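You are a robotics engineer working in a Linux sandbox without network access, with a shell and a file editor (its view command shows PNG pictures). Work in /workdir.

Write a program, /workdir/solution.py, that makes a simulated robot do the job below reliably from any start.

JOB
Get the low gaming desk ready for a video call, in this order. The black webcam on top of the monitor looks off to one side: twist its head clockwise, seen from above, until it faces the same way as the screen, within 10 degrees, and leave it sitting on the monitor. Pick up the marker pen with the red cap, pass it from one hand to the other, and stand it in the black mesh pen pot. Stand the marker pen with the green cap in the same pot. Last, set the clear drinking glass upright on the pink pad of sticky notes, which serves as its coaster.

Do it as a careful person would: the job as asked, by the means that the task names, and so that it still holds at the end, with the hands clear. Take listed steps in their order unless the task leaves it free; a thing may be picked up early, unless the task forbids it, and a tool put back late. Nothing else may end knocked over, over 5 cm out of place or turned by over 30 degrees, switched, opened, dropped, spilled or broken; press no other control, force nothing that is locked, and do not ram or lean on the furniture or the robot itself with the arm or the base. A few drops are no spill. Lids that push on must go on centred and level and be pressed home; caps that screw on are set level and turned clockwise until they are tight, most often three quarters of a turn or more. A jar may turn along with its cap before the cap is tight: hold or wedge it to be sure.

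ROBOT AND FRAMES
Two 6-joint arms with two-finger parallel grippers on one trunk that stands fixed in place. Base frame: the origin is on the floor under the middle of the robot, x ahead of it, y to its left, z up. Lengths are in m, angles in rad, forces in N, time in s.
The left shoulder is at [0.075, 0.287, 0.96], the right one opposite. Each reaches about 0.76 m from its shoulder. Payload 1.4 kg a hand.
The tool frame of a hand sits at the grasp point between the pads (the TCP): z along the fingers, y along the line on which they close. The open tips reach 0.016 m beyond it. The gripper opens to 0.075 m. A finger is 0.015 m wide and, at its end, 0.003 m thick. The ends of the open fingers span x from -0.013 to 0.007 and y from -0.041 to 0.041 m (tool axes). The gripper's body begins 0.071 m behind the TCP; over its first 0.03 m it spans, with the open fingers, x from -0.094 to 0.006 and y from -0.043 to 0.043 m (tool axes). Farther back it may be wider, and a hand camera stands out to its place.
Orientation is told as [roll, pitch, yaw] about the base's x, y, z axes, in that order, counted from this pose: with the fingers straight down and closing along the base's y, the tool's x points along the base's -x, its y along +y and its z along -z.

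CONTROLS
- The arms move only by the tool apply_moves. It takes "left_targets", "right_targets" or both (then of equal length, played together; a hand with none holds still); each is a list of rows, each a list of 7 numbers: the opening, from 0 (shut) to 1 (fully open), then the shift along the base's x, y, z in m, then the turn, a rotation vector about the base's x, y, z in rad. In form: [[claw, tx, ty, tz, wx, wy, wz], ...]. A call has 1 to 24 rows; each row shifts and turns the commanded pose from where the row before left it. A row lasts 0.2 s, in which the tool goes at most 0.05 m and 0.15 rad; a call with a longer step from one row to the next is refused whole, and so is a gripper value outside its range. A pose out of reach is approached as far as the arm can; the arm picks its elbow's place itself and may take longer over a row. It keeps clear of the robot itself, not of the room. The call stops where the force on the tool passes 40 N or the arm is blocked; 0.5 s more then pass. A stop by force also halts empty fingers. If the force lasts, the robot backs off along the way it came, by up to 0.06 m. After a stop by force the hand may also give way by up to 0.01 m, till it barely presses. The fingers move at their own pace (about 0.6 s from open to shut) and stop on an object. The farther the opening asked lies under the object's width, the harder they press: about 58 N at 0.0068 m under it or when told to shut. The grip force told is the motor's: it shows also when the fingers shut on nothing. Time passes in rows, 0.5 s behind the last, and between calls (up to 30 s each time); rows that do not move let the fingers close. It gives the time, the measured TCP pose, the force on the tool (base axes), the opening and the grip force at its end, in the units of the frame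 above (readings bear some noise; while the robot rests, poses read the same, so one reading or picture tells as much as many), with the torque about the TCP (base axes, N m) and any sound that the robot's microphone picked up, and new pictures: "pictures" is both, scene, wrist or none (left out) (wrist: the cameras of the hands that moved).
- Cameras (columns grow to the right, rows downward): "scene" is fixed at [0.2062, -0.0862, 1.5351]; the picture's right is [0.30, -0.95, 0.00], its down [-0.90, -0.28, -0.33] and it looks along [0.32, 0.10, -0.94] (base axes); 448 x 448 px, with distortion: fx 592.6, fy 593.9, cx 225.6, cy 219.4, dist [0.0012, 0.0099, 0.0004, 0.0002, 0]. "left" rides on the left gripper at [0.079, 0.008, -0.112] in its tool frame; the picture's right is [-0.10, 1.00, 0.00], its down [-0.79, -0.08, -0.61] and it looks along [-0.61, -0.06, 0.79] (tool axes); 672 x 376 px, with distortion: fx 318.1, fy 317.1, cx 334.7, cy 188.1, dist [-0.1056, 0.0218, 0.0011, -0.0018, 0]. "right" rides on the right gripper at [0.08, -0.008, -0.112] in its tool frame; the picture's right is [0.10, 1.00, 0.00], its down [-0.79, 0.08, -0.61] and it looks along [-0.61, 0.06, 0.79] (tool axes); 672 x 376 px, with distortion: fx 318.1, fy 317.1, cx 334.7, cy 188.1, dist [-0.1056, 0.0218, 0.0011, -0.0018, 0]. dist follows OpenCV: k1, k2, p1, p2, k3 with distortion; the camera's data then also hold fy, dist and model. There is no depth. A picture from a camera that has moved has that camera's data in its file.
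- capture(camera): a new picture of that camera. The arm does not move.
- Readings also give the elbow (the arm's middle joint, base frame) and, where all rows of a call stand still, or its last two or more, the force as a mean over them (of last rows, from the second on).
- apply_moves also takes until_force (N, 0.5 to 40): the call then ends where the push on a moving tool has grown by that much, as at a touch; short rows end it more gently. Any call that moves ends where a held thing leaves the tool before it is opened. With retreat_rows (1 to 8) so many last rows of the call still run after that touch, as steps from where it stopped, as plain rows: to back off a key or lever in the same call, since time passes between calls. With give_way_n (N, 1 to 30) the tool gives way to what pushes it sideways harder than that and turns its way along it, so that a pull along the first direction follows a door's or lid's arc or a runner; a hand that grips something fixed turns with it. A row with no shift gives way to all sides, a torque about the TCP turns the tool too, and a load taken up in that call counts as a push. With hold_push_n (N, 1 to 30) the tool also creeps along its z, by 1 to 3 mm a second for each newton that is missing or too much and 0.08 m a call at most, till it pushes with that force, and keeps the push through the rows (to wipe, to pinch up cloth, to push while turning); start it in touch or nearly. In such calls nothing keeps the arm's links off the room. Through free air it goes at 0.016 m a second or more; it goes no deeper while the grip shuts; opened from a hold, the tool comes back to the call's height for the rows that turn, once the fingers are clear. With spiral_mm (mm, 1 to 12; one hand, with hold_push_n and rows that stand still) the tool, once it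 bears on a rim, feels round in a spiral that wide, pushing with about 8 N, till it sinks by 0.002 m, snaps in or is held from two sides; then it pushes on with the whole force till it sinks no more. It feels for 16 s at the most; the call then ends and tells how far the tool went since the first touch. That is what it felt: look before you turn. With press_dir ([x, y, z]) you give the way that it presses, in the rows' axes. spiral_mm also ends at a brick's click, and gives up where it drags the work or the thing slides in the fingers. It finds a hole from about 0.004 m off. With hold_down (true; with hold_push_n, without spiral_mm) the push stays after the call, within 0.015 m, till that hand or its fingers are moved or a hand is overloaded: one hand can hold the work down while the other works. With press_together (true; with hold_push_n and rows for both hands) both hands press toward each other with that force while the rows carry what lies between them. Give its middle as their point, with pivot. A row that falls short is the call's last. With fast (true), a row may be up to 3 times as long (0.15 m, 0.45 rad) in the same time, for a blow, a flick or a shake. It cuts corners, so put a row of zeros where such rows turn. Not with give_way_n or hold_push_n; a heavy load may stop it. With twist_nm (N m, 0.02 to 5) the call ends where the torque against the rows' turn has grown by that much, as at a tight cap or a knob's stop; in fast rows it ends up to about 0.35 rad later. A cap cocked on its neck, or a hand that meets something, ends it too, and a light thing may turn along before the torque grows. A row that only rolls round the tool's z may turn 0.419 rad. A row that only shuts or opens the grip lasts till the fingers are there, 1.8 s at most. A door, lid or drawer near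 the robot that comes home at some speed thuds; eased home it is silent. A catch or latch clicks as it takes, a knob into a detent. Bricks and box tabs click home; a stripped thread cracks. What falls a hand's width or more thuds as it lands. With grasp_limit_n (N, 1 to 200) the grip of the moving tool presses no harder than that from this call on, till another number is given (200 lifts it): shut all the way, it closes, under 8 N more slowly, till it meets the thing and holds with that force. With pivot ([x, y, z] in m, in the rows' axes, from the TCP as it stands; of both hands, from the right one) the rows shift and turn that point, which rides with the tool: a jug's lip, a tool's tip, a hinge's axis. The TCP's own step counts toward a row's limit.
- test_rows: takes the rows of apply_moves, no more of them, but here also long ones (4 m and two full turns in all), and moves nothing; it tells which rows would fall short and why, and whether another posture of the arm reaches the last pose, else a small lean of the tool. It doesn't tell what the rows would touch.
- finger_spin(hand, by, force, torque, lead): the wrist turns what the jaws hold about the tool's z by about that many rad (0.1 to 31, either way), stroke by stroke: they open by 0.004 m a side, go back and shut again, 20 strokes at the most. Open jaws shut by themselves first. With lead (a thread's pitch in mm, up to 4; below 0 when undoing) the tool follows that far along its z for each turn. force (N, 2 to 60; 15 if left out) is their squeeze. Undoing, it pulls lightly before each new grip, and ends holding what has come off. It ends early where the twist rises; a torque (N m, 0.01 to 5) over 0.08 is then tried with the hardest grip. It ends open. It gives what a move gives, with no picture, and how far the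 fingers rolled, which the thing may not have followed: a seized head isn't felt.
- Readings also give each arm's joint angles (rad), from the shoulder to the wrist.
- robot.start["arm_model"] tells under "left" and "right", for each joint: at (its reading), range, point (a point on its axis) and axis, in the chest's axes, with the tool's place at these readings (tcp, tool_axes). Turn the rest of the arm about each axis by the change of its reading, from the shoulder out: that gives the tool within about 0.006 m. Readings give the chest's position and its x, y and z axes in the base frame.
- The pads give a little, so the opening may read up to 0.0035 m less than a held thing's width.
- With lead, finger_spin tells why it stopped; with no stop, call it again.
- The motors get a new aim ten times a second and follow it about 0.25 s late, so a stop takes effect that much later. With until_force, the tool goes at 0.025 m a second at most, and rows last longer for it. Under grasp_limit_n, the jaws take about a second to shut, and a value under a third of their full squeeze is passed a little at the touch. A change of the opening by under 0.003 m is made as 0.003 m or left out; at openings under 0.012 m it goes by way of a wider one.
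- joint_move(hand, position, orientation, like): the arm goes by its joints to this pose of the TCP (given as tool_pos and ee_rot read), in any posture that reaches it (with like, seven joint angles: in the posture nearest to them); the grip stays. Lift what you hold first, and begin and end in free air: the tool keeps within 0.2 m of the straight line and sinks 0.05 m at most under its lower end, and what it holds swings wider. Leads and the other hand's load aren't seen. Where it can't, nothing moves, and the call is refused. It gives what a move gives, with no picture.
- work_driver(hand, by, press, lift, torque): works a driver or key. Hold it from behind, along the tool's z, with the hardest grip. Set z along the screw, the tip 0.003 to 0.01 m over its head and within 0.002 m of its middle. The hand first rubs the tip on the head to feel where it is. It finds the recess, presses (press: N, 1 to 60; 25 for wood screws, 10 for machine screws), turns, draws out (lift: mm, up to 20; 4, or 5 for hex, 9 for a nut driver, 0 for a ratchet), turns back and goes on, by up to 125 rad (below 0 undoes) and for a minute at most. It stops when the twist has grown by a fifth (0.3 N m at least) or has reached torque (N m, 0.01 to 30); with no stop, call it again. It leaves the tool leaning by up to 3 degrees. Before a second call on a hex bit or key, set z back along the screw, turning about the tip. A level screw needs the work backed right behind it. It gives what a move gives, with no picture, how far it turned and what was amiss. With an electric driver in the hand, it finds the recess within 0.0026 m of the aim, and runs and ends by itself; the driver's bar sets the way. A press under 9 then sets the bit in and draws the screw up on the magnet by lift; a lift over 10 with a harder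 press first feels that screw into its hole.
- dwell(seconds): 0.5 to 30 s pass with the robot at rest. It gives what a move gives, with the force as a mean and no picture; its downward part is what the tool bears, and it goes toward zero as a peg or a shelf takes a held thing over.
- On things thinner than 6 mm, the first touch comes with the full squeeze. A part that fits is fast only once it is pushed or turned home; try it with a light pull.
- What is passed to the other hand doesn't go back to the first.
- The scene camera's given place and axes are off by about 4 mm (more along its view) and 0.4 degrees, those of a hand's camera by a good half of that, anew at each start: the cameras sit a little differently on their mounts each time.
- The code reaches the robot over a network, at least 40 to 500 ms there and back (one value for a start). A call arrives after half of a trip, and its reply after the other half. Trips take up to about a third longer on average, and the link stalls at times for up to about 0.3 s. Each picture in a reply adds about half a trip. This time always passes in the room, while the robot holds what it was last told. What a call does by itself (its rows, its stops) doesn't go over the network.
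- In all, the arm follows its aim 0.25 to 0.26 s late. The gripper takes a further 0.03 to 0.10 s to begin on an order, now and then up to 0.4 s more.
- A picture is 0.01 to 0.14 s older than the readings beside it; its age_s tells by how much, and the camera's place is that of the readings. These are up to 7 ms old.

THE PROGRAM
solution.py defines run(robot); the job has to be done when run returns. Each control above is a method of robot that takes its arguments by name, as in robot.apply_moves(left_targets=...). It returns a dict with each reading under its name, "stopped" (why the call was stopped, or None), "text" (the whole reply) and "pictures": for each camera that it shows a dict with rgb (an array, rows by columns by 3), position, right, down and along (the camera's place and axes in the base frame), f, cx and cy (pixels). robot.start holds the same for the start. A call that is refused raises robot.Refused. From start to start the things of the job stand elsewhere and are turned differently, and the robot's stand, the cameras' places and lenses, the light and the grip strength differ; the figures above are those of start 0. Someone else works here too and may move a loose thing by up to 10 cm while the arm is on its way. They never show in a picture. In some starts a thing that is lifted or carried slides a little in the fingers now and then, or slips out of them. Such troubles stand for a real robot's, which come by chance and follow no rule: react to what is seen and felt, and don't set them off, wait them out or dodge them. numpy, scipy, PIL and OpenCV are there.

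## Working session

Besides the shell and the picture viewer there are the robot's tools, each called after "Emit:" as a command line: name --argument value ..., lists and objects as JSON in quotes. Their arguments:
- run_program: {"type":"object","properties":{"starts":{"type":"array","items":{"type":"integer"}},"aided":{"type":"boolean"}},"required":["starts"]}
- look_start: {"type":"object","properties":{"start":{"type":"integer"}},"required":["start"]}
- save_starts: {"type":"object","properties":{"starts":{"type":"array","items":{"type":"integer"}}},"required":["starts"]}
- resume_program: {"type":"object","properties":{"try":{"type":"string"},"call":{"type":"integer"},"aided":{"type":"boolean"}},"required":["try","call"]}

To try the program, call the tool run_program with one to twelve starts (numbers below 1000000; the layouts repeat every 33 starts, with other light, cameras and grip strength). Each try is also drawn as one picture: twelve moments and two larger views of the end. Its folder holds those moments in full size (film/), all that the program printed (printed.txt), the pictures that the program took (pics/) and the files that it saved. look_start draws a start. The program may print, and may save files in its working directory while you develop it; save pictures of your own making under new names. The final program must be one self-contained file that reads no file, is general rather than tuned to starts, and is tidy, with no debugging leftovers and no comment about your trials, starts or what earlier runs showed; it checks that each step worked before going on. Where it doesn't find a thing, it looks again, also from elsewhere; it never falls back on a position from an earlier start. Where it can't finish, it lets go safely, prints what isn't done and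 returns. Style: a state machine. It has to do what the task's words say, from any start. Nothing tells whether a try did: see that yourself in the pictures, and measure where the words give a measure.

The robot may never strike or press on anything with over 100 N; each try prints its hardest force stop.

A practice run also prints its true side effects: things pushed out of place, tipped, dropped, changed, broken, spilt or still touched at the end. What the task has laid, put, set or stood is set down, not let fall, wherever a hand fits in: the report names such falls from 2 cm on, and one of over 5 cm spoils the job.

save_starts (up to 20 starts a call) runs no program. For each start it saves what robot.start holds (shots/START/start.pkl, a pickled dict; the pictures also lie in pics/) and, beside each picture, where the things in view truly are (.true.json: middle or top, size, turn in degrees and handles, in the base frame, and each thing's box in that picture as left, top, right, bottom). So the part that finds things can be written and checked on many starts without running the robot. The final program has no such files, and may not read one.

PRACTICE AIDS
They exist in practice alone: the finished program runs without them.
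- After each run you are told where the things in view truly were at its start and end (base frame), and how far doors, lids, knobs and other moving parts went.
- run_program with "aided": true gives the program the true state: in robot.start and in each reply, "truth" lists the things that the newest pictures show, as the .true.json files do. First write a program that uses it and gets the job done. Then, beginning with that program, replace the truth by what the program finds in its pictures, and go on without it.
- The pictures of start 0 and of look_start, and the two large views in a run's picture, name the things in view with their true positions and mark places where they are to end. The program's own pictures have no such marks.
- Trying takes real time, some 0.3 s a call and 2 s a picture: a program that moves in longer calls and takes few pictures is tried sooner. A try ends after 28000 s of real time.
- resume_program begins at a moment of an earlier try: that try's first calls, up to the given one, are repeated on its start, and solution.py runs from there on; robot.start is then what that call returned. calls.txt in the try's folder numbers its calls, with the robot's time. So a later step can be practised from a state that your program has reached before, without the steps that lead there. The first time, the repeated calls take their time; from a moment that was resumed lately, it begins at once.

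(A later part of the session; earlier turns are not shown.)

Emit:
run_program --starts '[4,8,13,14,15,16,17,18,19,20,21,23]' --aided true

```text
start 4: the program ran to its end; ended at 487 s after 239 calls; force stops 0; side effects: none; picture: runs/019_start4/film.png
truly, at the start (base frame, m): webcam head middle [0.513, -0.004, 0.739], turned to 40.0 degrees (shut -60.0, open 60.0); marker pen middle [0.293, -0.01, 0.409], turned -90.0 degrees; pen pot middle [0.295, -0.14, 0.357], turned -88.0 degrees; marker pen middle [0.317, -0.01, 0.409], turned -90.0 degrees; tumbler middle [0.305, -0.01, 0.354], turned -90.0 degrees; sticky notes middle [0.305, -0.245, 0.313], turned -90.0 degrees; webcam middle [0.519, -0.004, 0.695], turned -90.0 degrees; monitor screen middle [0.511, -0.061, 0.524], turned to -0.0 degrees (shut -4.0, open 15.0)
truly, at the end (base frame, m): webcam head middle [0.511, -0.007, 0.739], turned to 0.5 degrees (shut -60.0, open 60.0); marker pen middle [0.281, -0.141, 0.378], turned 173.0 degrees; pen pot middle [0.295, -0.14, 0.357], turned -88.0 degrees; marker pen middle [0.288, -0.123, 0.378], turned 172.0 degrees; tumbler middle [0.31, -0.247, 0.364], turned -86.0 degrees; sticky notes middle [0.305, -0.245, 0.313], turned -90.0 degrees; lamp plug middle [0.209, 0.44, 0.5], turned -6.0 degrees; decimal key middle [0.377, -0.251, 0.332], slid to -0.0 (shut 0.0, open 0.004); keypad enter key middle [0.386, -0.269, 0.333], slid to -0.0 (shut 0.0, open 0.004); keypad zero key middle [0.377, -0.232, 0.332], slid to -0.0 (shut 0.0, open 0.004); forward mouse button middle [0.391, -0.312, 0.33], slid to -0.0 (shut 0.0, open 0.001); mouse middle [0.379, -0.342, 0.329], turned -99.0 degrees; keypad three key middle [0.396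, -0.251, 0.333], slid to -0.0 (shut 0.0, open 0.004); forward arrow key middle [0.378, -0.209, 0.332], slid to -0.0 (shut 0.0, open 0.004); keypad two key middle [0.396, -0.232, 0.333], slid to -0.0 (shut 0.0, open 0.004); main mouse button middle [0.414, -0.331, 0.334], slid to -0.0 (shut 0.0, open 0.001)
truly, parts that move: webcam head turns from -60 (shut) to 60 (open) degrees: 40 at the start, 0.5 to 40.7 on the way, 0.5 at the end; monitor screen turns from -4 (shut) to 15 (open) degrees: -0 at the start, -0.2 to -0 on the way, -0.2 at the end; back arrow key slides from 0 (shut) to 4 (open) mm: -0 at the start, -0 to -0 on the way, -0 at the end; down arrow key slides from 0 (shut) to 4 (open) mm: -0 at the start, -0 to -0 on the way, -0 at the end; second control key slides from 0 (shut) to 4 (open) mm: -0 at the start, -0 to -0 on the way, -0 at the end; up arrow key slides from 0 (shut) to 4 (open) mm: -0 at the start, -0 to -0 on the way, -0 at the end; second shift key slides from 0 (shut) to 4 (open) mm: -0 at the start, -0 to -0 on the way, -0 at the end; forward arrow key slides from 0 (shut) to 4 (open) mm: -0 at the start, -0 to -0 on the way, -0 at the end
The job is done.

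start 8: the program ran to its end; ended at 491 s after 232 calls; force stops 0; side effects: none; picture: runs/019_start8/film.png
truly, at the start (base frame, m): webcam head middle [0.513, -0.004, 0.739], turned to 40.0 degrees (shut -60.0, open 60.0); marker pen middle [0.293, -0.01, 0.409], turned -90.0 degrees; pen pot middle [0.302, -0.15, 0.357], turned -90.0 degrees; marker pen middle [0.317, -0.01, 0.409], turned -90.0 degrees; tumbler middle [0.305, -0.01, 0.354], turned -90.0 degrees; sticky notes middle [0.305, -0.245, 0.313], turned -90.0 degrees; webcam middle [0.519, -0.004, 0.695], turned -90.0 degrees
truly, at the end (base frame, m): webcam head middle [0.512, -0.007, 0.739], turned to 0.2 degrees (shut -60.0, open 60.0); marker pen middle [0.288, -0.152, 0.378], turned 170.0 degrees; pen pot middle [0.302, -0.15, 0.357], turned -90.0 degrees; marker pen middle [0.294, -0.133, 0.378], turned 168.0 degrees; tumbler middle [0.306, -0.245, 0.364], turned -85.0 degrees; sticky notes middle [0.305, -0.245, 0.313], turned -90.0 degrees; lamp plug middle [0.209, 0.44, 0.5], turned -6.0 degrees; decimal key middle [0.377, -0.25, 0.332], slid to -0.0 (shut 0.0, open 0.004); keypad enter key middle [0.386, -0.269, 0.333], slid to -0.0 (shut 0.0, open 0.004); keypad zero key middle [0.378, -0.232, 0.332], slid to -0.0 (shut 0.0, open 0.004); forward mouse button middle [0.391, -0.312, 0.33], slid to -0.0 (shut 0.0, open 0.001); mouse middle [0.379, -0.342, 0.329], turned -99.0 degrees; keypad three key middle [0.396, -0.251, 0.333], slid to -0.0 (shut 0.0, open 0.004); forward arrow key middle [0.378, -0.209, 0.332], slid to -0.0 (shut 0.0, open 0.004); keypad two key middle [0.396, -0.232, 0.333], slid to -0.0 (shut 0.0, open 0.004); main mouse button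 middle [0.414, -0.331, 0.334], slid to -0.0 (shut 0.0, open 0.001)
truly, parts that move: webcam head turns from -60 (shut) to 60 (open) degrees: 40 at the start, 0.2 to 40 on the way, 0.2 at the end; monitor screen turns from -4 (shut) to 15 (open) degrees: -0 at the start, -0.2 to -0 on the way, -0.2 at the end; back arrow key slides from 0 (shut) to 4 (open) mm: -0 at the start, -0 to -0 on the way, -0 at the end; down arrow key slides from 0 (shut) to 4 (open) mm: -0 at the start, -0 to -0 on the way, -0 at the end; second control key slides from 0 (shut) to 4 (open) mm: -0 at the start, -0 to -0 on the way, -0 at the end; second shift key slides from 0 (shut) to 4 (open) mm: -0 at the start, -0 to -0 on the way, -0 at the end; up arrow key slides from 0 (shut) to 4 (open) mm: -0 at the start, -0 to -0 on the way, -0 at the end; forward arrow key slides from 0 (shut) to 4 (open) mm: -0 at the start, -0 to -0 on the way, -0 at the end
The job is done.

start 13: the program ran to its end; ended at 530 s after 240 calls; force stops 0; side effects: none; picture: runs/019_start13/film.png
truly, at the start (base frame, m): webcam head middle [0.513, -0.004, 0.739], turned to 40.0 degrees (shut -60.0, open 60.0); marker pen middle [0.293, -0.01, 0.409], turned -90.0 degrees; pen pot middle [0.302, -0.15, 0.357], turned -90.0 degrees; marker pen middle [0.317, -0.01, 0.409], turned -90.0 degrees; tumbler middle [0.305, -0.01, 0.354], turned -90.0 degrees; sticky notes middle [0.305, -0.245, 0.313], turned -90.0 degrees; webcam middle [0.519, -0.004, 0.695], turned -90.0 degrees; extension lead plug middle [0.259, 0.436, 0.76], turned -6.0 degrees
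truly, at the end (base frame, m): webcam head middle [0.513, -0.007, 0.739], turned to -1.5 degrees (shut -60.0, open 60.0); marker pen middle [0.289, -0.151, 0.377], turned 171.0 degrees; pen pot middle [0.302, -0.15, 0.357], turned -90.0 degrees; marker pen middle [0.294, -0.132, 0.378], turned 172.0 degrees; tumbler middle [0.311, -0.244, 0.364], turned -88.0 degrees; sticky notes middle [0.305, -0.245, 0.313], turned -90.0 degrees; extension lead plug middle [0.259, 0.436, 0.76], turned -6.0 degrees; lamp plug middle [0.209, 0.44, 0.5], turned -6.0 degrees; decimal key middle [0.377, -0.251, 0.332], slid to -0.0 (shut 0.0, open 0.004); keypad enter key middle [0.386, -0.269, 0.333], slid to -0.0 (shut 0.0, open 0.004); keypad zero key middle [0.377, -0.232, 0.332], slid to -0.0 (shut 0.0, open 0.004); forward mouse button middle [0.391, -0.312, 0.33], slid to -0.0 (shut 0.0, open 0.001); mouse middle [0.379, -0.342, 0.329], turned -99.0 degrees; keypad three key middle [0.396, -0.251, 0.333], slid to -0.0 (shut 0.0, open 0.004); forward arrow key middle [0.378, -0.209, 0.332], slid to -0.0 (shut 0.0, open 0.004); keypad two key middle [0.396, -0.232, 0.333], slid to -0.0 (shut 0.0, open 0.004)
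truly, parts that move: webcam head turns from -60 (shut) to 60 (open) degrees: 40 at the start, -1.5 to 40.1 on the way, -1.5 at the end; monitor screen turns from -4 (shut) to 15 (open) degrees: -0 at the start, -0.2 to -0 on the way, -0.2 at the end; back arrow key slides from 0 (shut) to 4 (open) mm: -0 at the start, -0 to -0 on the way, -0 at the end; down arrow key slides from 0 (shut) to 4 (open) mm: -0 at the start, -0 to -0 on the way, -0 at the end; up arrow key slides from 0 (shut) to 4 (open) mm: -0 at the start, -0 to -0 on the way, -0 at the end; forward arrow key slides from 0 (shut) to 4 (open) mm: -0 at the start, -0 to -0 on the way, -0 at the end; second control key slides from 0 (shut) to 4 (open) mm: -0 at the start, -0 to -0 on the way, -0 at the end; second shift key slides from 0 (shut) to 4 (open) mm: -0 at the start, -0 to -0 on the way, -0 at the end
The job is done.

start 14: the program ran to its end; ended at 560 s after 354 calls; force stops 0; side effects: none; picture: runs/019_start14/film.png
truly, at the start (base frame, m): webcam head middle [0.513, 0.096, 0.739], turned to 40.0 degrees (shut -60.0, open 60.0); marker pen middle [0.293, 0.09, 0.409], turned -90.0 degrees; pen pot middle [0.302, -0.05, 0.357], turned -90.0 degrees; marker pen middle [0.317, 0.09, 0.409], turned -90.0 degrees; tumbler middle [0.305, 0.09, 0.354], turned -90.0 degrees; sticky notes middle [0.305, -0.145, 0.313], turned -90.0 degrees; webcam middle [0.519, 0.096, 0.695], turned -90.0 degrees
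truly, at the end (base frame, m): webcam head middle [0.513, 0.095, 0.739], turned to -0.9 degrees (shut -60.0, open 60.0); marker pen middle [0.294, -0.037, 0.377], turned 112.0 degrees; pen pot middle [0.302, -0.05, 0.357], turned -90.0 degrees; marker pen middle [0.31, -0.042, 0.38], turned 171.0 degrees; tumbler middle [0.307, -0.144, 0.364], turned -140.0 degrees; sticky notes middle [0.305, -0.145, 0.313], turned -90.0 degrees; webcam middle [0.519, 0.095, 0.695], turned -90.0 degrees; headset middle [0.357, 0.303, 0.37], turned -90.0 degrees; menu mouse button middle [0.408, -0.263, 0.334], slid to -0.0 (shut 0.0, open 0.001); scroll wheel middle [0.414, -0.247, 0.334], turned to -0.0 degrees (shut 0.0, open 360.0); monitor screen middle [0.511, 0.039, 0.524], turned to -0.2 degrees (shut -4.0, open 15.0); main mouse button middle [0.414, -0.231, 0.334], slid to -0.0 (shut 0.0, open 0.001); mouse middle [0.379, -0.242, 0.329], turned -99.0 degrees; headset volume wheel middle [0.304, 0.224, 0.336], turned to 120.0 degrees (shut 0.0, open 240.0); keypad enter key middle [0.386, -0.169, 0.333], slid to -0.0 (shut 0.0, open 0.004); plus key middle [0.423, -0.17, 0.334], slid to -0.0 (shut 0.0, open 0.004)
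truly, parts that move: webcam head turns from -60 (shut) to 60 (open) degrees: 40 at the start, -0.9 to 40 on the way, -0.9 at the end; monitor screen turns from -4 (shut) to 15 (open) degrees: -0 at the start, -0.2 to -0 on the way, -0.2 at the end; keypad enter key slides from 0 (shut) to 4 (open) mm: -0 at the start, -0 to -0 on the way, -0 at the end; decimal key slides from 0 (shut) to 4 (open) mm: -0 at the start, -0 to -0 on the way, -0 at the end; keypad three key slides from 0 (shut) to 4 (open) mm: -0 at the start, -0 to -0 on the way, -0 at the end; keypad zero key slides from 0 (shut) to 4 (open) mm: -0 at the start, -0 to -0 on the way, -0 at the end; keypad six key slides from 0 (shut) to 4 (open) mm: -0 at the start, -0 to -0 on the way, -0 at the end; plus key slides from 0 (shut) to 4 (open) mm: -0 at the start, -0 to -0 on the way, -0 at the end
The job is done.

start 15: the program ran to its end; ended at 467 s after 247 calls; force stops 0; side effects: none; picture: runs/019_start15/film.png
truly, at the start (base frame, m): webcam head middle [0.563, 0.096, 0.739], turned to 40.0 degrees (shut -60.0, open 60.0); marker pen middle [0.343, 0.09, 0.409], turned -90.0 degrees; pen pot middle [0.352, -0.05, 0.357], turned -90.0 degrees; marker pen middle [0.367, 0.09, 0.409], turned -90.0 degrees; tumbler middle [0.355, 0.09, 0.354], turned -90.0 degrees; sticky notes middle [0.355, -0.145, 0.313], turned -90.0 degrees; webcam middle [0.569, 0.096, 0.695], turned -90.0 degrees
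truly, at the end (base frame, m): webcam head middle [0.562, 0.094, 0.739], turned to 0.7 degrees (shut -60.0, open 60.0); marker pen middle [0.336, -0.05, 0.378], turned 153.0 degrees; pen pot middle [0.352, -0.05, 0.357], turned -90.0 degrees; marker pen middle [0.35, -0.033, 0.377], turned 151.0 degrees; tumbler middle [0.356, -0.143, 0.364], turned -117.0 degrees; sticky notes middle [0.356, -0.145, 0.313], turned -90.0 degrees; webcam middle [0.569, 0.094, 0.695], turned -92.0 degrees; headset middle [0.407, 0.303, 0.37], turned -90.0 degrees; headset volume wheel middle [0.354, 0.224, 0.336], turned to 120.0 degrees (shut 0.0, open 240.0); monitor screen middle [0.561, 0.039, 0.524], turned to -0.2 degrees (shut -4.0, open 15.0); menu mouse button middle [0.458, -0.263, 0.334], slid to -0.0 (shut 0.0, open 0.001); scroll wheel middle [0.464, -0.247, 0.334], turned to -0.0 degrees (shut 0.0, open 360.0); control key middle [0.434, 0.191, 0.332], slid to -0.0 (shut 0.0, open 0.004); main mouse button middle [0.464, -0.231, 0.334], slid to -0.0 (shut 0.0, open 0.001); mouse middle [0.429, -0.242, 0.329], turned -99.0 degrees; forward mouse button middle [0.441, -0.212, 0.33], slid to -0.0 (shut 0.0, open 0.001)
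truly, parts that move: webcam head turns from -60 (shut) to 60 (open) degrees: 40 at the start, 0.7 to 40 on the way, 0.7 at the end; monitor screen turns from -4 (shut) to 15 (open) degrees: -0 at the start, -0.2 to -0 on the way, -0.2 at the end; decimal key slides from 0 (shut) to 4 (open) mm: -0 at the start, -0 to -0 on the way, -0 at the end; keypad enter key slides from 0 (shut) to 4 (open) mm: -0 at the start, -0 to -0 on the way, -0 at the end; keypad zero key slides from 0 (shut) to 4 (open) mm: -0 at the start, -0 to -0 on the way, -0 at the end; keypad three key slides from 0 (shut) to 4 (open) mm: -0 at the start, -0 to -0 on the way, -0 at the end; forward arrow key slides from 0 (shut) to 4 (open) mm: -0 at the start, -0 to -0 on the way, -0 at the end; keypad two key slides from 0 (shut) to 4 (open) mm: -0 at the start, -0 to -0 on the way, -0 at the end
The job is done.

start 16: the program ran to its end; ended at 423 s after 237 calls; force stops 0; side effects: none; picture: runs/019_start16/film.png
truly, at the start (base frame, m): webcam head middle [0.563, 0.046, 0.739], turned to 40.0 degrees (shut -60.0, open 60.0); marker pen middle [0.343, 0.04, 0.409], turned -90.0 degrees; pen pot middle [0.352, -0.1, 0.357], turned -90.0 degrees; marker pen middle [0.367, 0.04, 0.409], turned -90.0 degrees; tumbler middle [0.355, 0.04, 0.354], turned -90.0 degrees; sticky notes middle [0.355, -0.195, 0.313], turned -90.0 degrees; webcam middle [0.569, 0.046, 0.695], turned -90.0 degrees
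truly, at the end (base frame, m): webcam head middle [0.563, 0.044, 0.739], turned to -1.4 degrees (shut -60.0, open 60.0); marker pen middle [0.341, -0.109, 0.377], turned -163.0 degrees; pen pot middle [0.352, -0.1, 0.357], turned -90.0 degrees; marker pen middle [0.335, -0.088, 0.379], turned -156.0 degrees; tumbler middle [0.357, -0.195, 0.364], turned -89.0 degrees; sticky notes middle [0.355, -0.195, 0.313], turned -90.0 degrees; headset middle [0.407, 0.253, 0.37], turned -90.0 degrees; webcam middle [0.569, 0.044, 0.695], turned -90.0 degrees; lamp cord middle [0.329, 0.415, 0.359]; headset volume wheel middle [0.354, 0.174, 0.336], turned to 120.0 degrees (shut 0.0, open 240.0); menu mouse button middle [0.458, -0.313, 0.334], slid to -0.0 (shut 0.0, open 0.001); forward mouse button middle [0.441, -0.262, 0.33], slid to -0.0 (shut 0.0, open 0.001); scroll wheel middle [0.464, -0.297, 0.334], turned to -0.0 degrees (shut 0.0, open 360.0); main mouse button middle [0.464, -0.281, 0.334], slid to -0.0 (shut 0.0, open 0.001); mouse middle [0.429, -0.292, 0.329], turned -99.0 degrees; keypad enter key middle [0.436, -0.219, 0.333], slid to -0.0 (shut 0.0, open 0.004)
truly, parts that move: webcam head turns from -60 (shut) to 60 (open) degrees: 40 at the start, -1.4 to 40.1 on the way, -1.4 at the end; monitor screen turns from -4 (shut) to 15 (open) degrees: -0 at the start, -0.2 to -0 on the way, -0.2 at the end; keypad zero key slides from 0 (shut) to 4 (open) mm: -0 at the start, -0 to -0 on the way, -0 at the end; forward arrow key slides from 0 (shut) to 4 (open) mm: -0 at the start, -0 to -0 on the way, -0 at the end; decimal key slides from 0 (shut) to 4 (open) mm: -0 at the start, -0 to -0 on the way, -0 at the end; down arrow key slides from 0 (shut) to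 4 (open) mm: -0 at the start, -0 to -0 on the way, -0 at the end; back arrow key slides from 0 (shut) to 4 (open) mm: -0 at the start, -0 to -0 on the way, -0 at the end; keypad one key slides from 0 (shut) to 4 (open) mm: -0 at the start, -0 to -0 on the way, -0 at the end
The job is done.

start 17: the program did not end by itself; ended at 324 s after 164 calls; force stops 0; side effects: marker is still touched; picture: runs/019_start17/film.png
truly, at the start (base frame, m): webcam head middle [0.513, 0.046, 0.739], turned to 40.0 degrees (shut -60.0, open 60.0); marker pen middle [0.293, 0.04, 0.409], turned -90.0 degrees; pen pot middle [0.302, -0.1, 0.357], turned -90.0 degrees; marker pen middle [0.317, 0.04, 0.409], turned -90.0 degrees; tumbler middle [0.305, 0.04, 0.354], turned -90.0 degrees; sticky notes middle [0.305, -0.195, 0.313], turned -90.0 degrees; webcam middle [0.519, 0.046, 0.695], turned -90.0 degrees
truly, at the end (base frame, m): webcam head middle [0.513, 0.045, 0.739], turned to -1.4 degrees (shut -60.0, open 60.0); marker pen middle [0.292, -0.095, 0.375], turned 141.0 degrees; pen pot middle [0.302, -0.1, 0.357], turned -90.0 degrees; marker pen middle [0.36, 0.01, 0.547], turned -90.0 degrees; tumbler middle [0.305, 0.04, 0.354], turned -90.0 degrees; sticky notes middle [0.305, -0.195, 0.313], turned -90.0 degrees; monitor screen middle [0.511, -0.011, 0.524], turned to -0.2 degrees (shut -4.0, open 15.0); webcam middle [0.519, 0.045, 0.695], turned -90.0 degrees; second alt key middle [0.38, -0.045, 0.332], slid to -0.0 (shut 0.0, open 0.004); comma key middle [0.399, -0.029, 0.333], slid to -0.0 (shut 0.0, open 0.004); letter m key middle [0.399, -0.01, 0.333], slid to -0.0 (shut 0.0, open 0.004); full stop key middle [0.399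, -0.047, 0.333], slid to -0.0 (shut 0.0, open 0.004); letter n key middle [0.4, 0.008, 0.333], slid to -0.0 (shut 0.0, open 0.004); function key middle [0.38, -0.068, 0.332], slid to -0.0 (shut 0.0, open 0.004); letter l key middle [0.417, -0.039, 0.334], slid to -0.0 (shut 0.0, open 0.004); space key middle [0.381, 0.025, 0.332], slid to -0.0 (shut 0.0, open 0.004)
truly, parts that move: webcam head turns from -60 (shut) to 60 (open) degrees: 40 at the start, -1.4 to 40.2 on the way, -1.4 at the end; monitor screen turns from -4 (shut) to 15 (open) degrees: -0 at the start, -0.2 to -0 on the way, -0.2 at the end; keypad zero key slides from 0 (shut) to 4 (open) mm: -0 at the start, -0 to -0 on the way, -0 at the end; forward arrow key slides from 0 (shut) to 4 (open) mm: -0 at the start, -0 to -0 on the way, -0 at the end; decimal key slides from 0 (shut) to 4 (open) mm: -0 at the start, -0 to -0 on the way, -0 at the end; keypad two key slides from 0 (shut) to 4 (open) mm: -0 at the start, -0 to -0 on the way, -0 at the end; keypad one key slides from 0 (shut) to 4 (open) mm: -0 at the start, -0 to -0 on the way, -0 at the end; down arrow key slides from 0 (shut) to 4 (open) mm: -0 at the start, -0 to -0 on the way, -0 at the end

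start 18: the program ran to its end; ended at 457 s after 257 calls; force stops 0; side effects: none; picture: runs/019_start18/film.png
truly, at the start (base frame, m): webcam head middle [0.563, 0.096, 0.739], turned to 40.0 degrees (shut -60.0, open 60.0); marker pen middle [0.343, 0.09, 0.409], turned -90.0 degrees; pen pot middle [0.352, -0.05, 0.357], turned -90.0 degrees; marker pen middle [0.367, 0.09, 0.409], turned -90.0 degrees; tumbler middle [0.355, 0.09, 0.354], turned -90.0 degrees; sticky notes middle [0.355, -0.145, 0.313], turned -90.0 degrees; webcam middle [0.569, 0.096, 0.695], turned -90.0 degrees
truly, at the end (base frame, m): webcam head middle [0.562, 0.093, 0.739], turned to 0.1 degrees (shut -60.0, open 60.0); marker pen middle [0.346, -0.051, 0.373], turned -178.0 degrees; pen pot middle [0.352, -0.05, 0.357], turned -90.0 degrees; marker pen middle [0.345, -0.033, 0.377], turned -178.0 degrees; tumbler middle [0.358, -0.141, 0.364], turned -135.0 degrees; sticky notes middle [0.355, -0.145, 0.313], turned -90.0 degrees; webcam middle [0.569, 0.093, 0.695], turned -92.0 degrees; headset middle [0.407, 0.303, 0.37], turned -90.0 degrees; headset volume wheel middle [0.354, 0.224, 0.336], turned to 120.0 degrees (shut 0.0, open 240.0); menu mouse button middle [0.458, -0.263, 0.334], slid to -0.0 (shut 0.0, open 0.001); scroll wheel middle [0.464, -0.247, 0.334], turned to -0.0 degrees (shut 0.0, open 360.0); main mouse button middle [0.464, -0.231, 0.334], slid to -0.0 (shut 0.0, open 0.001); mouse middle [0.429, -0.242, 0.329], turned -99.0 degrees; lamp cord middle [0.329, 0.465, 0.359]; monitor screen middle [0.561, 0.04, 0.524], turned to -0.2 degrees (shut -4.0, open 15.0); control key middle [0.434, 0.191, 0.332], slid to -0.0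 (shut 0.0, open 0.004)
truly, parts that move: webcam head turns from -60 (shut) to 60 (open) degrees: 40 at the start, 0.1 to 40 on the way, 0.1 at the end; monitor screen turns from -4 (shut) to 15 (open) degrees: -0 at the start, -0.2 to -0 on the way, -0.2 at the end; decimal key slides from 0 (shut) to 4 (open) mm: -0 at the start, -0 to -0 on the way, -0 at the end; keypad enter key slides from 0 (shut) to 4 (open) mm: -0 at the start, -0 to -0 on the way, -0 at the end; keypad zero key slides from 0 (shut) to 4 (open) mm: -0 at the start, -0 to -0 on the way, -0 at the end; keypad three key slides from 0 (shut) to 4 (open) mm: -0 at the start, -0 to -0 on the way, -0 at the end; keypad two key slides from 0 (shut) to 4 (open) mm: -0 at the start, -0 to -0 on the way, -0 at the end; forward arrow key slides from 0 (shut) to 4 (open) mm: -0 at the start, -0 to -0 on the way, -0 at the end
The job is done.

start 19: the program ran to its end; ended at 437 s after 233 calls; force stops 0; side effects: none; picture: runs/019_start19/film.png
truly, at the start (base frame, m): webcam head middle [0.563, 0.046, 0.739], turned to 40.0 degrees (shut -60.0, open 60.0); marker pen middle [0.343, 0.04, 0.409], turned -90.0 degrees; pen pot middle [0.352, -0.1, 0.357], turned -90.0 degrees; marker pen middle [0.367, 0.04, 0.409], turned -90.0 degrees; tumbler middle [0.355, 0.04, 0.354], turned -90.0 degrees; sticky notes middle [0.355, -0.195, 0.313], turned -90.0 degrees; webcam middle [0.569, 0.046, 0.695], turned -90.0 degrees
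truly, at the end (base frame, m): webcam head middle [0.562, 0.045, 0.739], turned to -1.0 degrees (shut -60.0, open 60.0); marker pen middle [0.339, -0.111, 0.378], turned -167.0 degrees; pen pot middle [0.352, -0.1, 0.357], turned -90.0 degrees; marker pen middle [0.336, -0.088, 0.378], turned -161.0 degrees; tumbler middle [0.355, -0.198, 0.364], turned -87.0 degrees; sticky notes middle [0.355, -0.195, 0.313], turned -90.0 degrees; webcam middle [0.569, 0.045, 0.695], turned -91.0 degrees; headset middle [0.407, 0.253, 0.37], turned -90.0 degrees; lamp cord middle [0.329, 0.414, 0.359]; menu mouse button middle [0.458, -0.313, 0.334], slid to -0.0 (shut 0.0, open 0.001); headset volume wheel middle [0.354, 0.174, 0.336], turned to 120.0 degrees (shut 0.0, open 240.0); scroll wheel middle [0.464, -0.297, 0.334], turned to -0.0 degrees (shut 0.0, open 360.0); forward mouse button middle [0.441, -0.262, 0.33], slid to -0.0 (shut 0.0, open 0.001); main mouse button middle [0.464, -0.281, 0.334], slid to -0.0 (shut 0.0, open 0.001); mouse middle [0.429, -0.292, 0.329], turned -99.0 degrees; keypad enter key middle [0.436, -0.219, 0.333], slid to -0.0 (shut 0.0, open 0.004)
truly, parts that move: webcam head turns from -60 (shut) to 60 (open) degrees: 40 at the start, -1 to 40 on the way, -1 at the end; monitor screen turns from -4 (shut) to 15 (open) degrees: -0 at the start, -0.2 to -0 on the way, -0.2 at the end; keypad zero key slides from 0 (shut) to 4 (open) mm: -0 at the start, -0 to -0 on the way, -0 at the end; forward arrow key slides from 0 (shut) to 4 (open) mm: -0 at the start, -0 to -0 on the way, -0 at the end; decimal key slides from 0 (shut) to 4 (open) mm: -0 at the start, -0 to -0 on the way, -0 at the end; down arrow key slides from 0 (shut) to 4 (open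) mm: -0 at the start, -0 to -0 on the way, -0 at the end; back arrow key slides from 0 (shut) to 4 (open) mm: -0 at the start, -0 to -0 on the way, -0 at the end; keypad one key slides from 0 (shut) to 4 (open) mm: -0 at the start, -0 to -0 on the way, -0 at the end
The job is done.

start 20: the program ran to its end; ended at 559 s after 250 calls; force stops 0; side effects: none; picture: runs/019_start20/film.png
truly, at the start (base frame, m): webcam head middle [0.513, 0.046, 0.739], turned to 40.0 degrees (shut -60.0, open 60.0); marker pen middle [0.293, 0.04, 0.409], turned -90.0 degrees; pen pot middle [0.302, -0.1, 0.357], turned -90.0 degrees; marker pen middle [0.317, 0.04, 0.409], turned -90.0 degrees; tumbler middle [0.305, 0.04, 0.354], turned -90.0 degrees; sticky notes middle [0.305, -0.195, 0.313], turned -90.0 degrees; webcam middle [0.519, 0.046, 0.695], turned -90.0 degrees
truly, at the end (base frame, m): webcam head middle [0.512, 0.043, 0.739], turned to 0.0 degrees (shut -60.0, open 60.0); marker pen middle [0.287, -0.101, 0.378], turned 169.0 degrees; pen pot middle [0.302, -0.1, 0.357], turned -90.0 degrees; marker pen middle [0.297, -0.083, 0.377], turned 167.0 degrees; tumbler middle [0.312, -0.196, 0.364], turned -88.0 degrees; sticky notes middle [0.305, -0.195, 0.313], turned -90.0 degrees; webcam middle [0.519, 0.043, 0.695], turned -92.0 degrees; decimal key middle [0.377, -0.201, 0.332], slid to -0.0 (shut 0.0, open 0.004); keypad enter key middle [0.386, -0.219, 0.333], slid to -0.0 (shut 0.0, open 0.004); keypad zero key middle [0.377, -0.182, 0.332], slid to -0.0 (shut 0.0, open 0.004); forward mouse button middle [0.391, -0.262, 0.33], slid to -0.0 (shut 0.0, open 0.001); mouse middle [0.379, -0.292, 0.329], turned -99.0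 degrees; keypad three key middle [0.396, -0.201, 0.333], slid to -0.0 (shut 0.0, open 0.004); forward arrow key middle [0.378, -0.159, 0.332], slid to -0.0 (shut 0.0, open 0.004); keypad two key middle [0.396, -0.182, 0.333], slid to -0.0 (shut 0.0, open 0.004); main mouse button middle [0.414, -0.281, 0.334], slid to -0.0 (shut 0.0, open 0.001)
truly, parts that move: webcam head turns from -60 (shut) to 60 (open) degrees: 40 at the start, 0 to 40 on the way, 0 at the end; monitor screen turns from -4 (shut) to 15 (open) degrees: -0 at the start, -0.2 to -0 on the way, -0.2 at the end; keypad zero key slides from 0 (shut) to 4 (open) mm: -0 at the start, -0 to -0 on the way, -0 at the end; forward arrow key slides from 0 (shut) to 4 (open) mm: -0 at the start, -0 to -0 on the way, -0 at the end; keypad one key slides from 0 (shut) to 4 (open) mm: -0 at the start, -0 to -0 on the way, -0 at the end; keypad two key slides from 0 (shut) to 4 (open) mm: -0 at the start, -0 to -0 on the way, -0 at the end; decimal key slides from 0 (shut) to 4 (open) mm: -0 at the start, -0 to -0 on the way, -0 at the end; down arrow key slides from 0 (shut) to 4 (open) mm: -0 at the start, -0 to -0 on the way, -0 at the end
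The job is done.

start 21: the program did not end by itself; ended at 367 s after 195 calls; force stops 0; side effects: none; picture: runs/019_start21/film.png
truly, at the start (base frame, m): webcam head middle [0.563, 0.096, 0.739], turned to 40.0 degrees (shut -60.0, open 60.0); marker pen middle [0.343, 0.09, 0.409], turned -90.0 degrees; pen pot middle [0.352, -0.05, 0.357], turned -90.0 degrees; marker pen middle [0.367, 0.09, 0.409], turned -90.0 degrees; tumbler middle [0.355, 0.09, 0.354], turned -90.0 degrees; sticky notes middle [0.355, -0.145, 0.313], turned -90.0 degrees; webcam middle [0.569, 0.096, 0.695], turned -90.0 degrees
truly, at the end (base frame, m): webcam head middle [0.562, 0.093, 0.739], turned to -0.4 degrees (shut -60.0, open 60.0); marker pen middle [0.338, -0.055, 0.378], turned -178.0 degrees; pen pot middle [0.352, -0.05, 0.357], turned -90.0 degrees; marker pen middle [0.343, -0.036, 0.377], turned -178.0 degrees; tumbler middle [0.355, 0.09, 0.354], turned -90.0 degrees; sticky notes middle [0.355, -0.145, 0.313], turned -90.0 degrees; webcam middle [0.569, 0.094, 0.695], turned -91.0 degrees; second control key middle [0.429, -0.044, 0.332], slid to -0.0 (shut 0.0, open 0.004); monitor screen middle [0.561, 0.039, 0.524], turned to -0.2 degrees (shut -4.0, open 15.0); back arrow key middle [0.429, -0.072, 0.332], slid to -0.0 (shut 0.0, open 0.004); function key middle [0.43, -0.018, 0.332], slid to -0.0 (shut 0.0, open 0.004); down arrow key middle [0.428, -0.09, 0.332], slid to -0.0 (shut 0.0, open 0.004); second alt key middle [0.43, 0.005, 0.332], slid to -0.0 (shut 0.0, open 0.004); forward arrow key middle [0.428, -0.109, 0.332], slid to -0.0 (shut 0.0, open 0.004); second shift key middle [0.448, -0.051, 0.333], slid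 to -0.0 (shut 0.0, open 0.004); slash key middle [0.448, -0.016, 0.333], slid to -0.0 (shut 0.0, open 0.004)
truly, parts that move: webcam head turns from -60 (shut) to 60 (open) degrees: 40 at the start, -0.4 to 40 on the way, -0.4 at the end; monitor screen turns from -4 (shut) to 15 (open) degrees: -0 at the start, -0.2 to -0 on the way, -0.2 at the end; decimal key slides from 0 (shut) to 4 (open) mm: -0 at the start, -0 to -0 on the way, -0 at the end; keypad enter key slides from 0 (shut) to 4 (open) mm: -0 at the start, -0 to -0 on the way, -0 at the end; keypad zero key slides from 0 (shut) to 4 (open) mm: -0 at the start, -0 to -0 on the way, -0 at the end; keypad three key slides from 0 (shut) to 4 (open) mm: -0 at the start, -0 to -0 on the way, -0 at the end; forward arrow key slides from 0 (shut) to 4 (open) mm: -0 at the start, -0 to -0 on the way, -0 at the end; keypad two key slides from 0 (shut) to 4 (open) mm: -0 at the start, -0 to -0 on the way, -0 at the end
find_webcam: the left hand was stopped (stopped in row 14 (left hand): the arm was blocked; the commanded pose is now the measured one)

start 23: the program ran to its end; ended at 458 s after 235 calls; force stops 0; side effects: none; picture: runs/019_start23/film.png
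truly, at the start (base frame, m): webcam head middle [0.513, 0.046, 0.739], turned to 40.0 degrees (shut -60.0, open 60.0); marker pen middle [0.293, 0.04, 0.409], turned -90.0 degrees; pen pot middle [0.302, -0.1, 0.357], turned -90.0 degrees; marker pen middle [0.317, 0.04, 0.409], turned -90.0 degrees; tumbler middle [0.305, 0.04, 0.354], turned -90.0 degrees; sticky notes middle [0.305, -0.195, 0.313], turned -90.0 degrees; webcam middle [0.519, 0.046, 0.695], turned -90.0 degrees; monitor screen middle [0.511, -0.011, 0.524], turned to -0.0 degrees (shut -4.0, open 15.0)
truly, at the end (base frame, m): webcam head middle [0.513, 0.045, 0.739], turned to -0.5 degrees (shut -60.0, open 60.0); marker pen middle [0.297, -0.098, 0.373], turned 157.0 degrees; pen pot middle [0.302, -0.1, 0.357], turned -90.0 degrees; marker pen middle [0.298, -0.078, 0.379], turned 160.0 degrees; tumbler middle [0.309, -0.193, 0.364], turned -83.0 degrees; sticky notes middle [0.305, -0.195, 0.313], turned -90.0 degrees; decimal key middle [0.377, -0.201, 0.332], slid to -0.0 (shut 0.0, open 0.004); keypad enter key middle [0.386, -0.219, 0.333], slid to -0.0 (shut 0.0, open 0.004); lamp plug middle [0.209, 0.49, 0.5], turned -6.0 degrees; keypad zero key middle [0.377, -0.182, 0.332], slid to -0.0 (shut 0.0, open 0.004); forward mouse button middle [0.391, -0.262, 0.33], slid to -0.0 (shut 0.0, open 0.001); mouse middle [0.379, -0.292, 0.329], turned -99.0 degrees; keypad three key middle [0.396, -0.201, 0.333], slid to -0.0 (shut 0.0, open 0.004); forward arrow key middle [0.378, -0.159, 0.332], slid to -0.0 (shut 0.0, open 0.004); keypad two key middle [0.396, -0.182, 0.333], slid to -0.0 (shut 0.0, open 0.004); webcam middle [0.519, 0.045, 0.695], turned -90.0 degrees
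truly, parts that move: webcam head turns from -60 (shut) to 60 (open) degrees: 40 at the start, -0.5 to 40 on the way, -0.5 at the end; monitor screen turns from -4 (shut) to 15 (open) degrees: -0 at the start, -0.2 to -0 on the way, -0.2 at the end; keypad zero key slides from 0 (shut) to 4 (open) mm: -0 at the start, -0 to -0 on the way, -0 at the end; forward arrow key slides from 0 (shut) to 4 (open) mm: -0 at the start, -0 to -0 on the way, -0 at the end; decimal key slides from 0 (shut) to 4 (open) mm: -0 at the start, -0 to -0 on the way, -0 at the end; keypad two key slides from 0 (shut) to 4 (open) mm: -0 at the start, -0 to -0 on the way, -0 at the end; keypad one key slides from 0 (shut) to 4 (open) mm: -0 at the start, -0 to -0 on the way, -0 at the end; keypad three key slides from 0 (shut) to 4 (open) mm: -0 at the start, -0 to -0 on the way, -0 at the end
The job is done.
```

```bash
cd /workdir; ls; ls runs | tail -30; ls runs/019_start17 runs/019_start21; tail -5 runs/019_start17/calls.txt; tail -5 runs/019_start21/calls.txt; cat runs/019_start17/printed.txt | tail -5; wc dev/src/*.py; free -m
```

```text
dev
pics
runs
shots
solution.py
start0
014_start2
014_start7
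015_start10
015_start2
015_start3
015_start7
016_start3
017_start0
017_start1
017_start11
017_start12
017_start3
017_start4
017_start5
017_start6
017_start8
017_start9
018_start3
019_start13
019_start14
019_start15
019_start16
019_start17
019_start18
019_start19
019_start20
019_start21
019_start23
019_start4
019_start8
runs/019_start17:
calls.txt
film
film.png
pics
printed.txt
solution.py

runs/019_start21:
calls.txt
film
film.png
pics
printed.txt
solution.py
160 320.7 s apply_moves
161 320.8 s capture
162 321.1 s test_rows
163 323.6 s apply_moves
164 323.7 s capture
191 363.1 s apply_moves
192 363.2 s capture
193 364.5 s test_rows
194 366.9 s apply_moves
195 367.0 s capture
  343  2119 17669 dev/src/a_core.py
  268  1793 13275 dev/src/b_find.py
  160   933  7914 dev/src/c_move.py
  579  3204 29870 dev/src/d_job.py
 1350  8049 68728 total
               total        used        free      shared  buff/cache   available
Mem:            3984         354        3326          13         533        3630
Swap:              0           0           0
```

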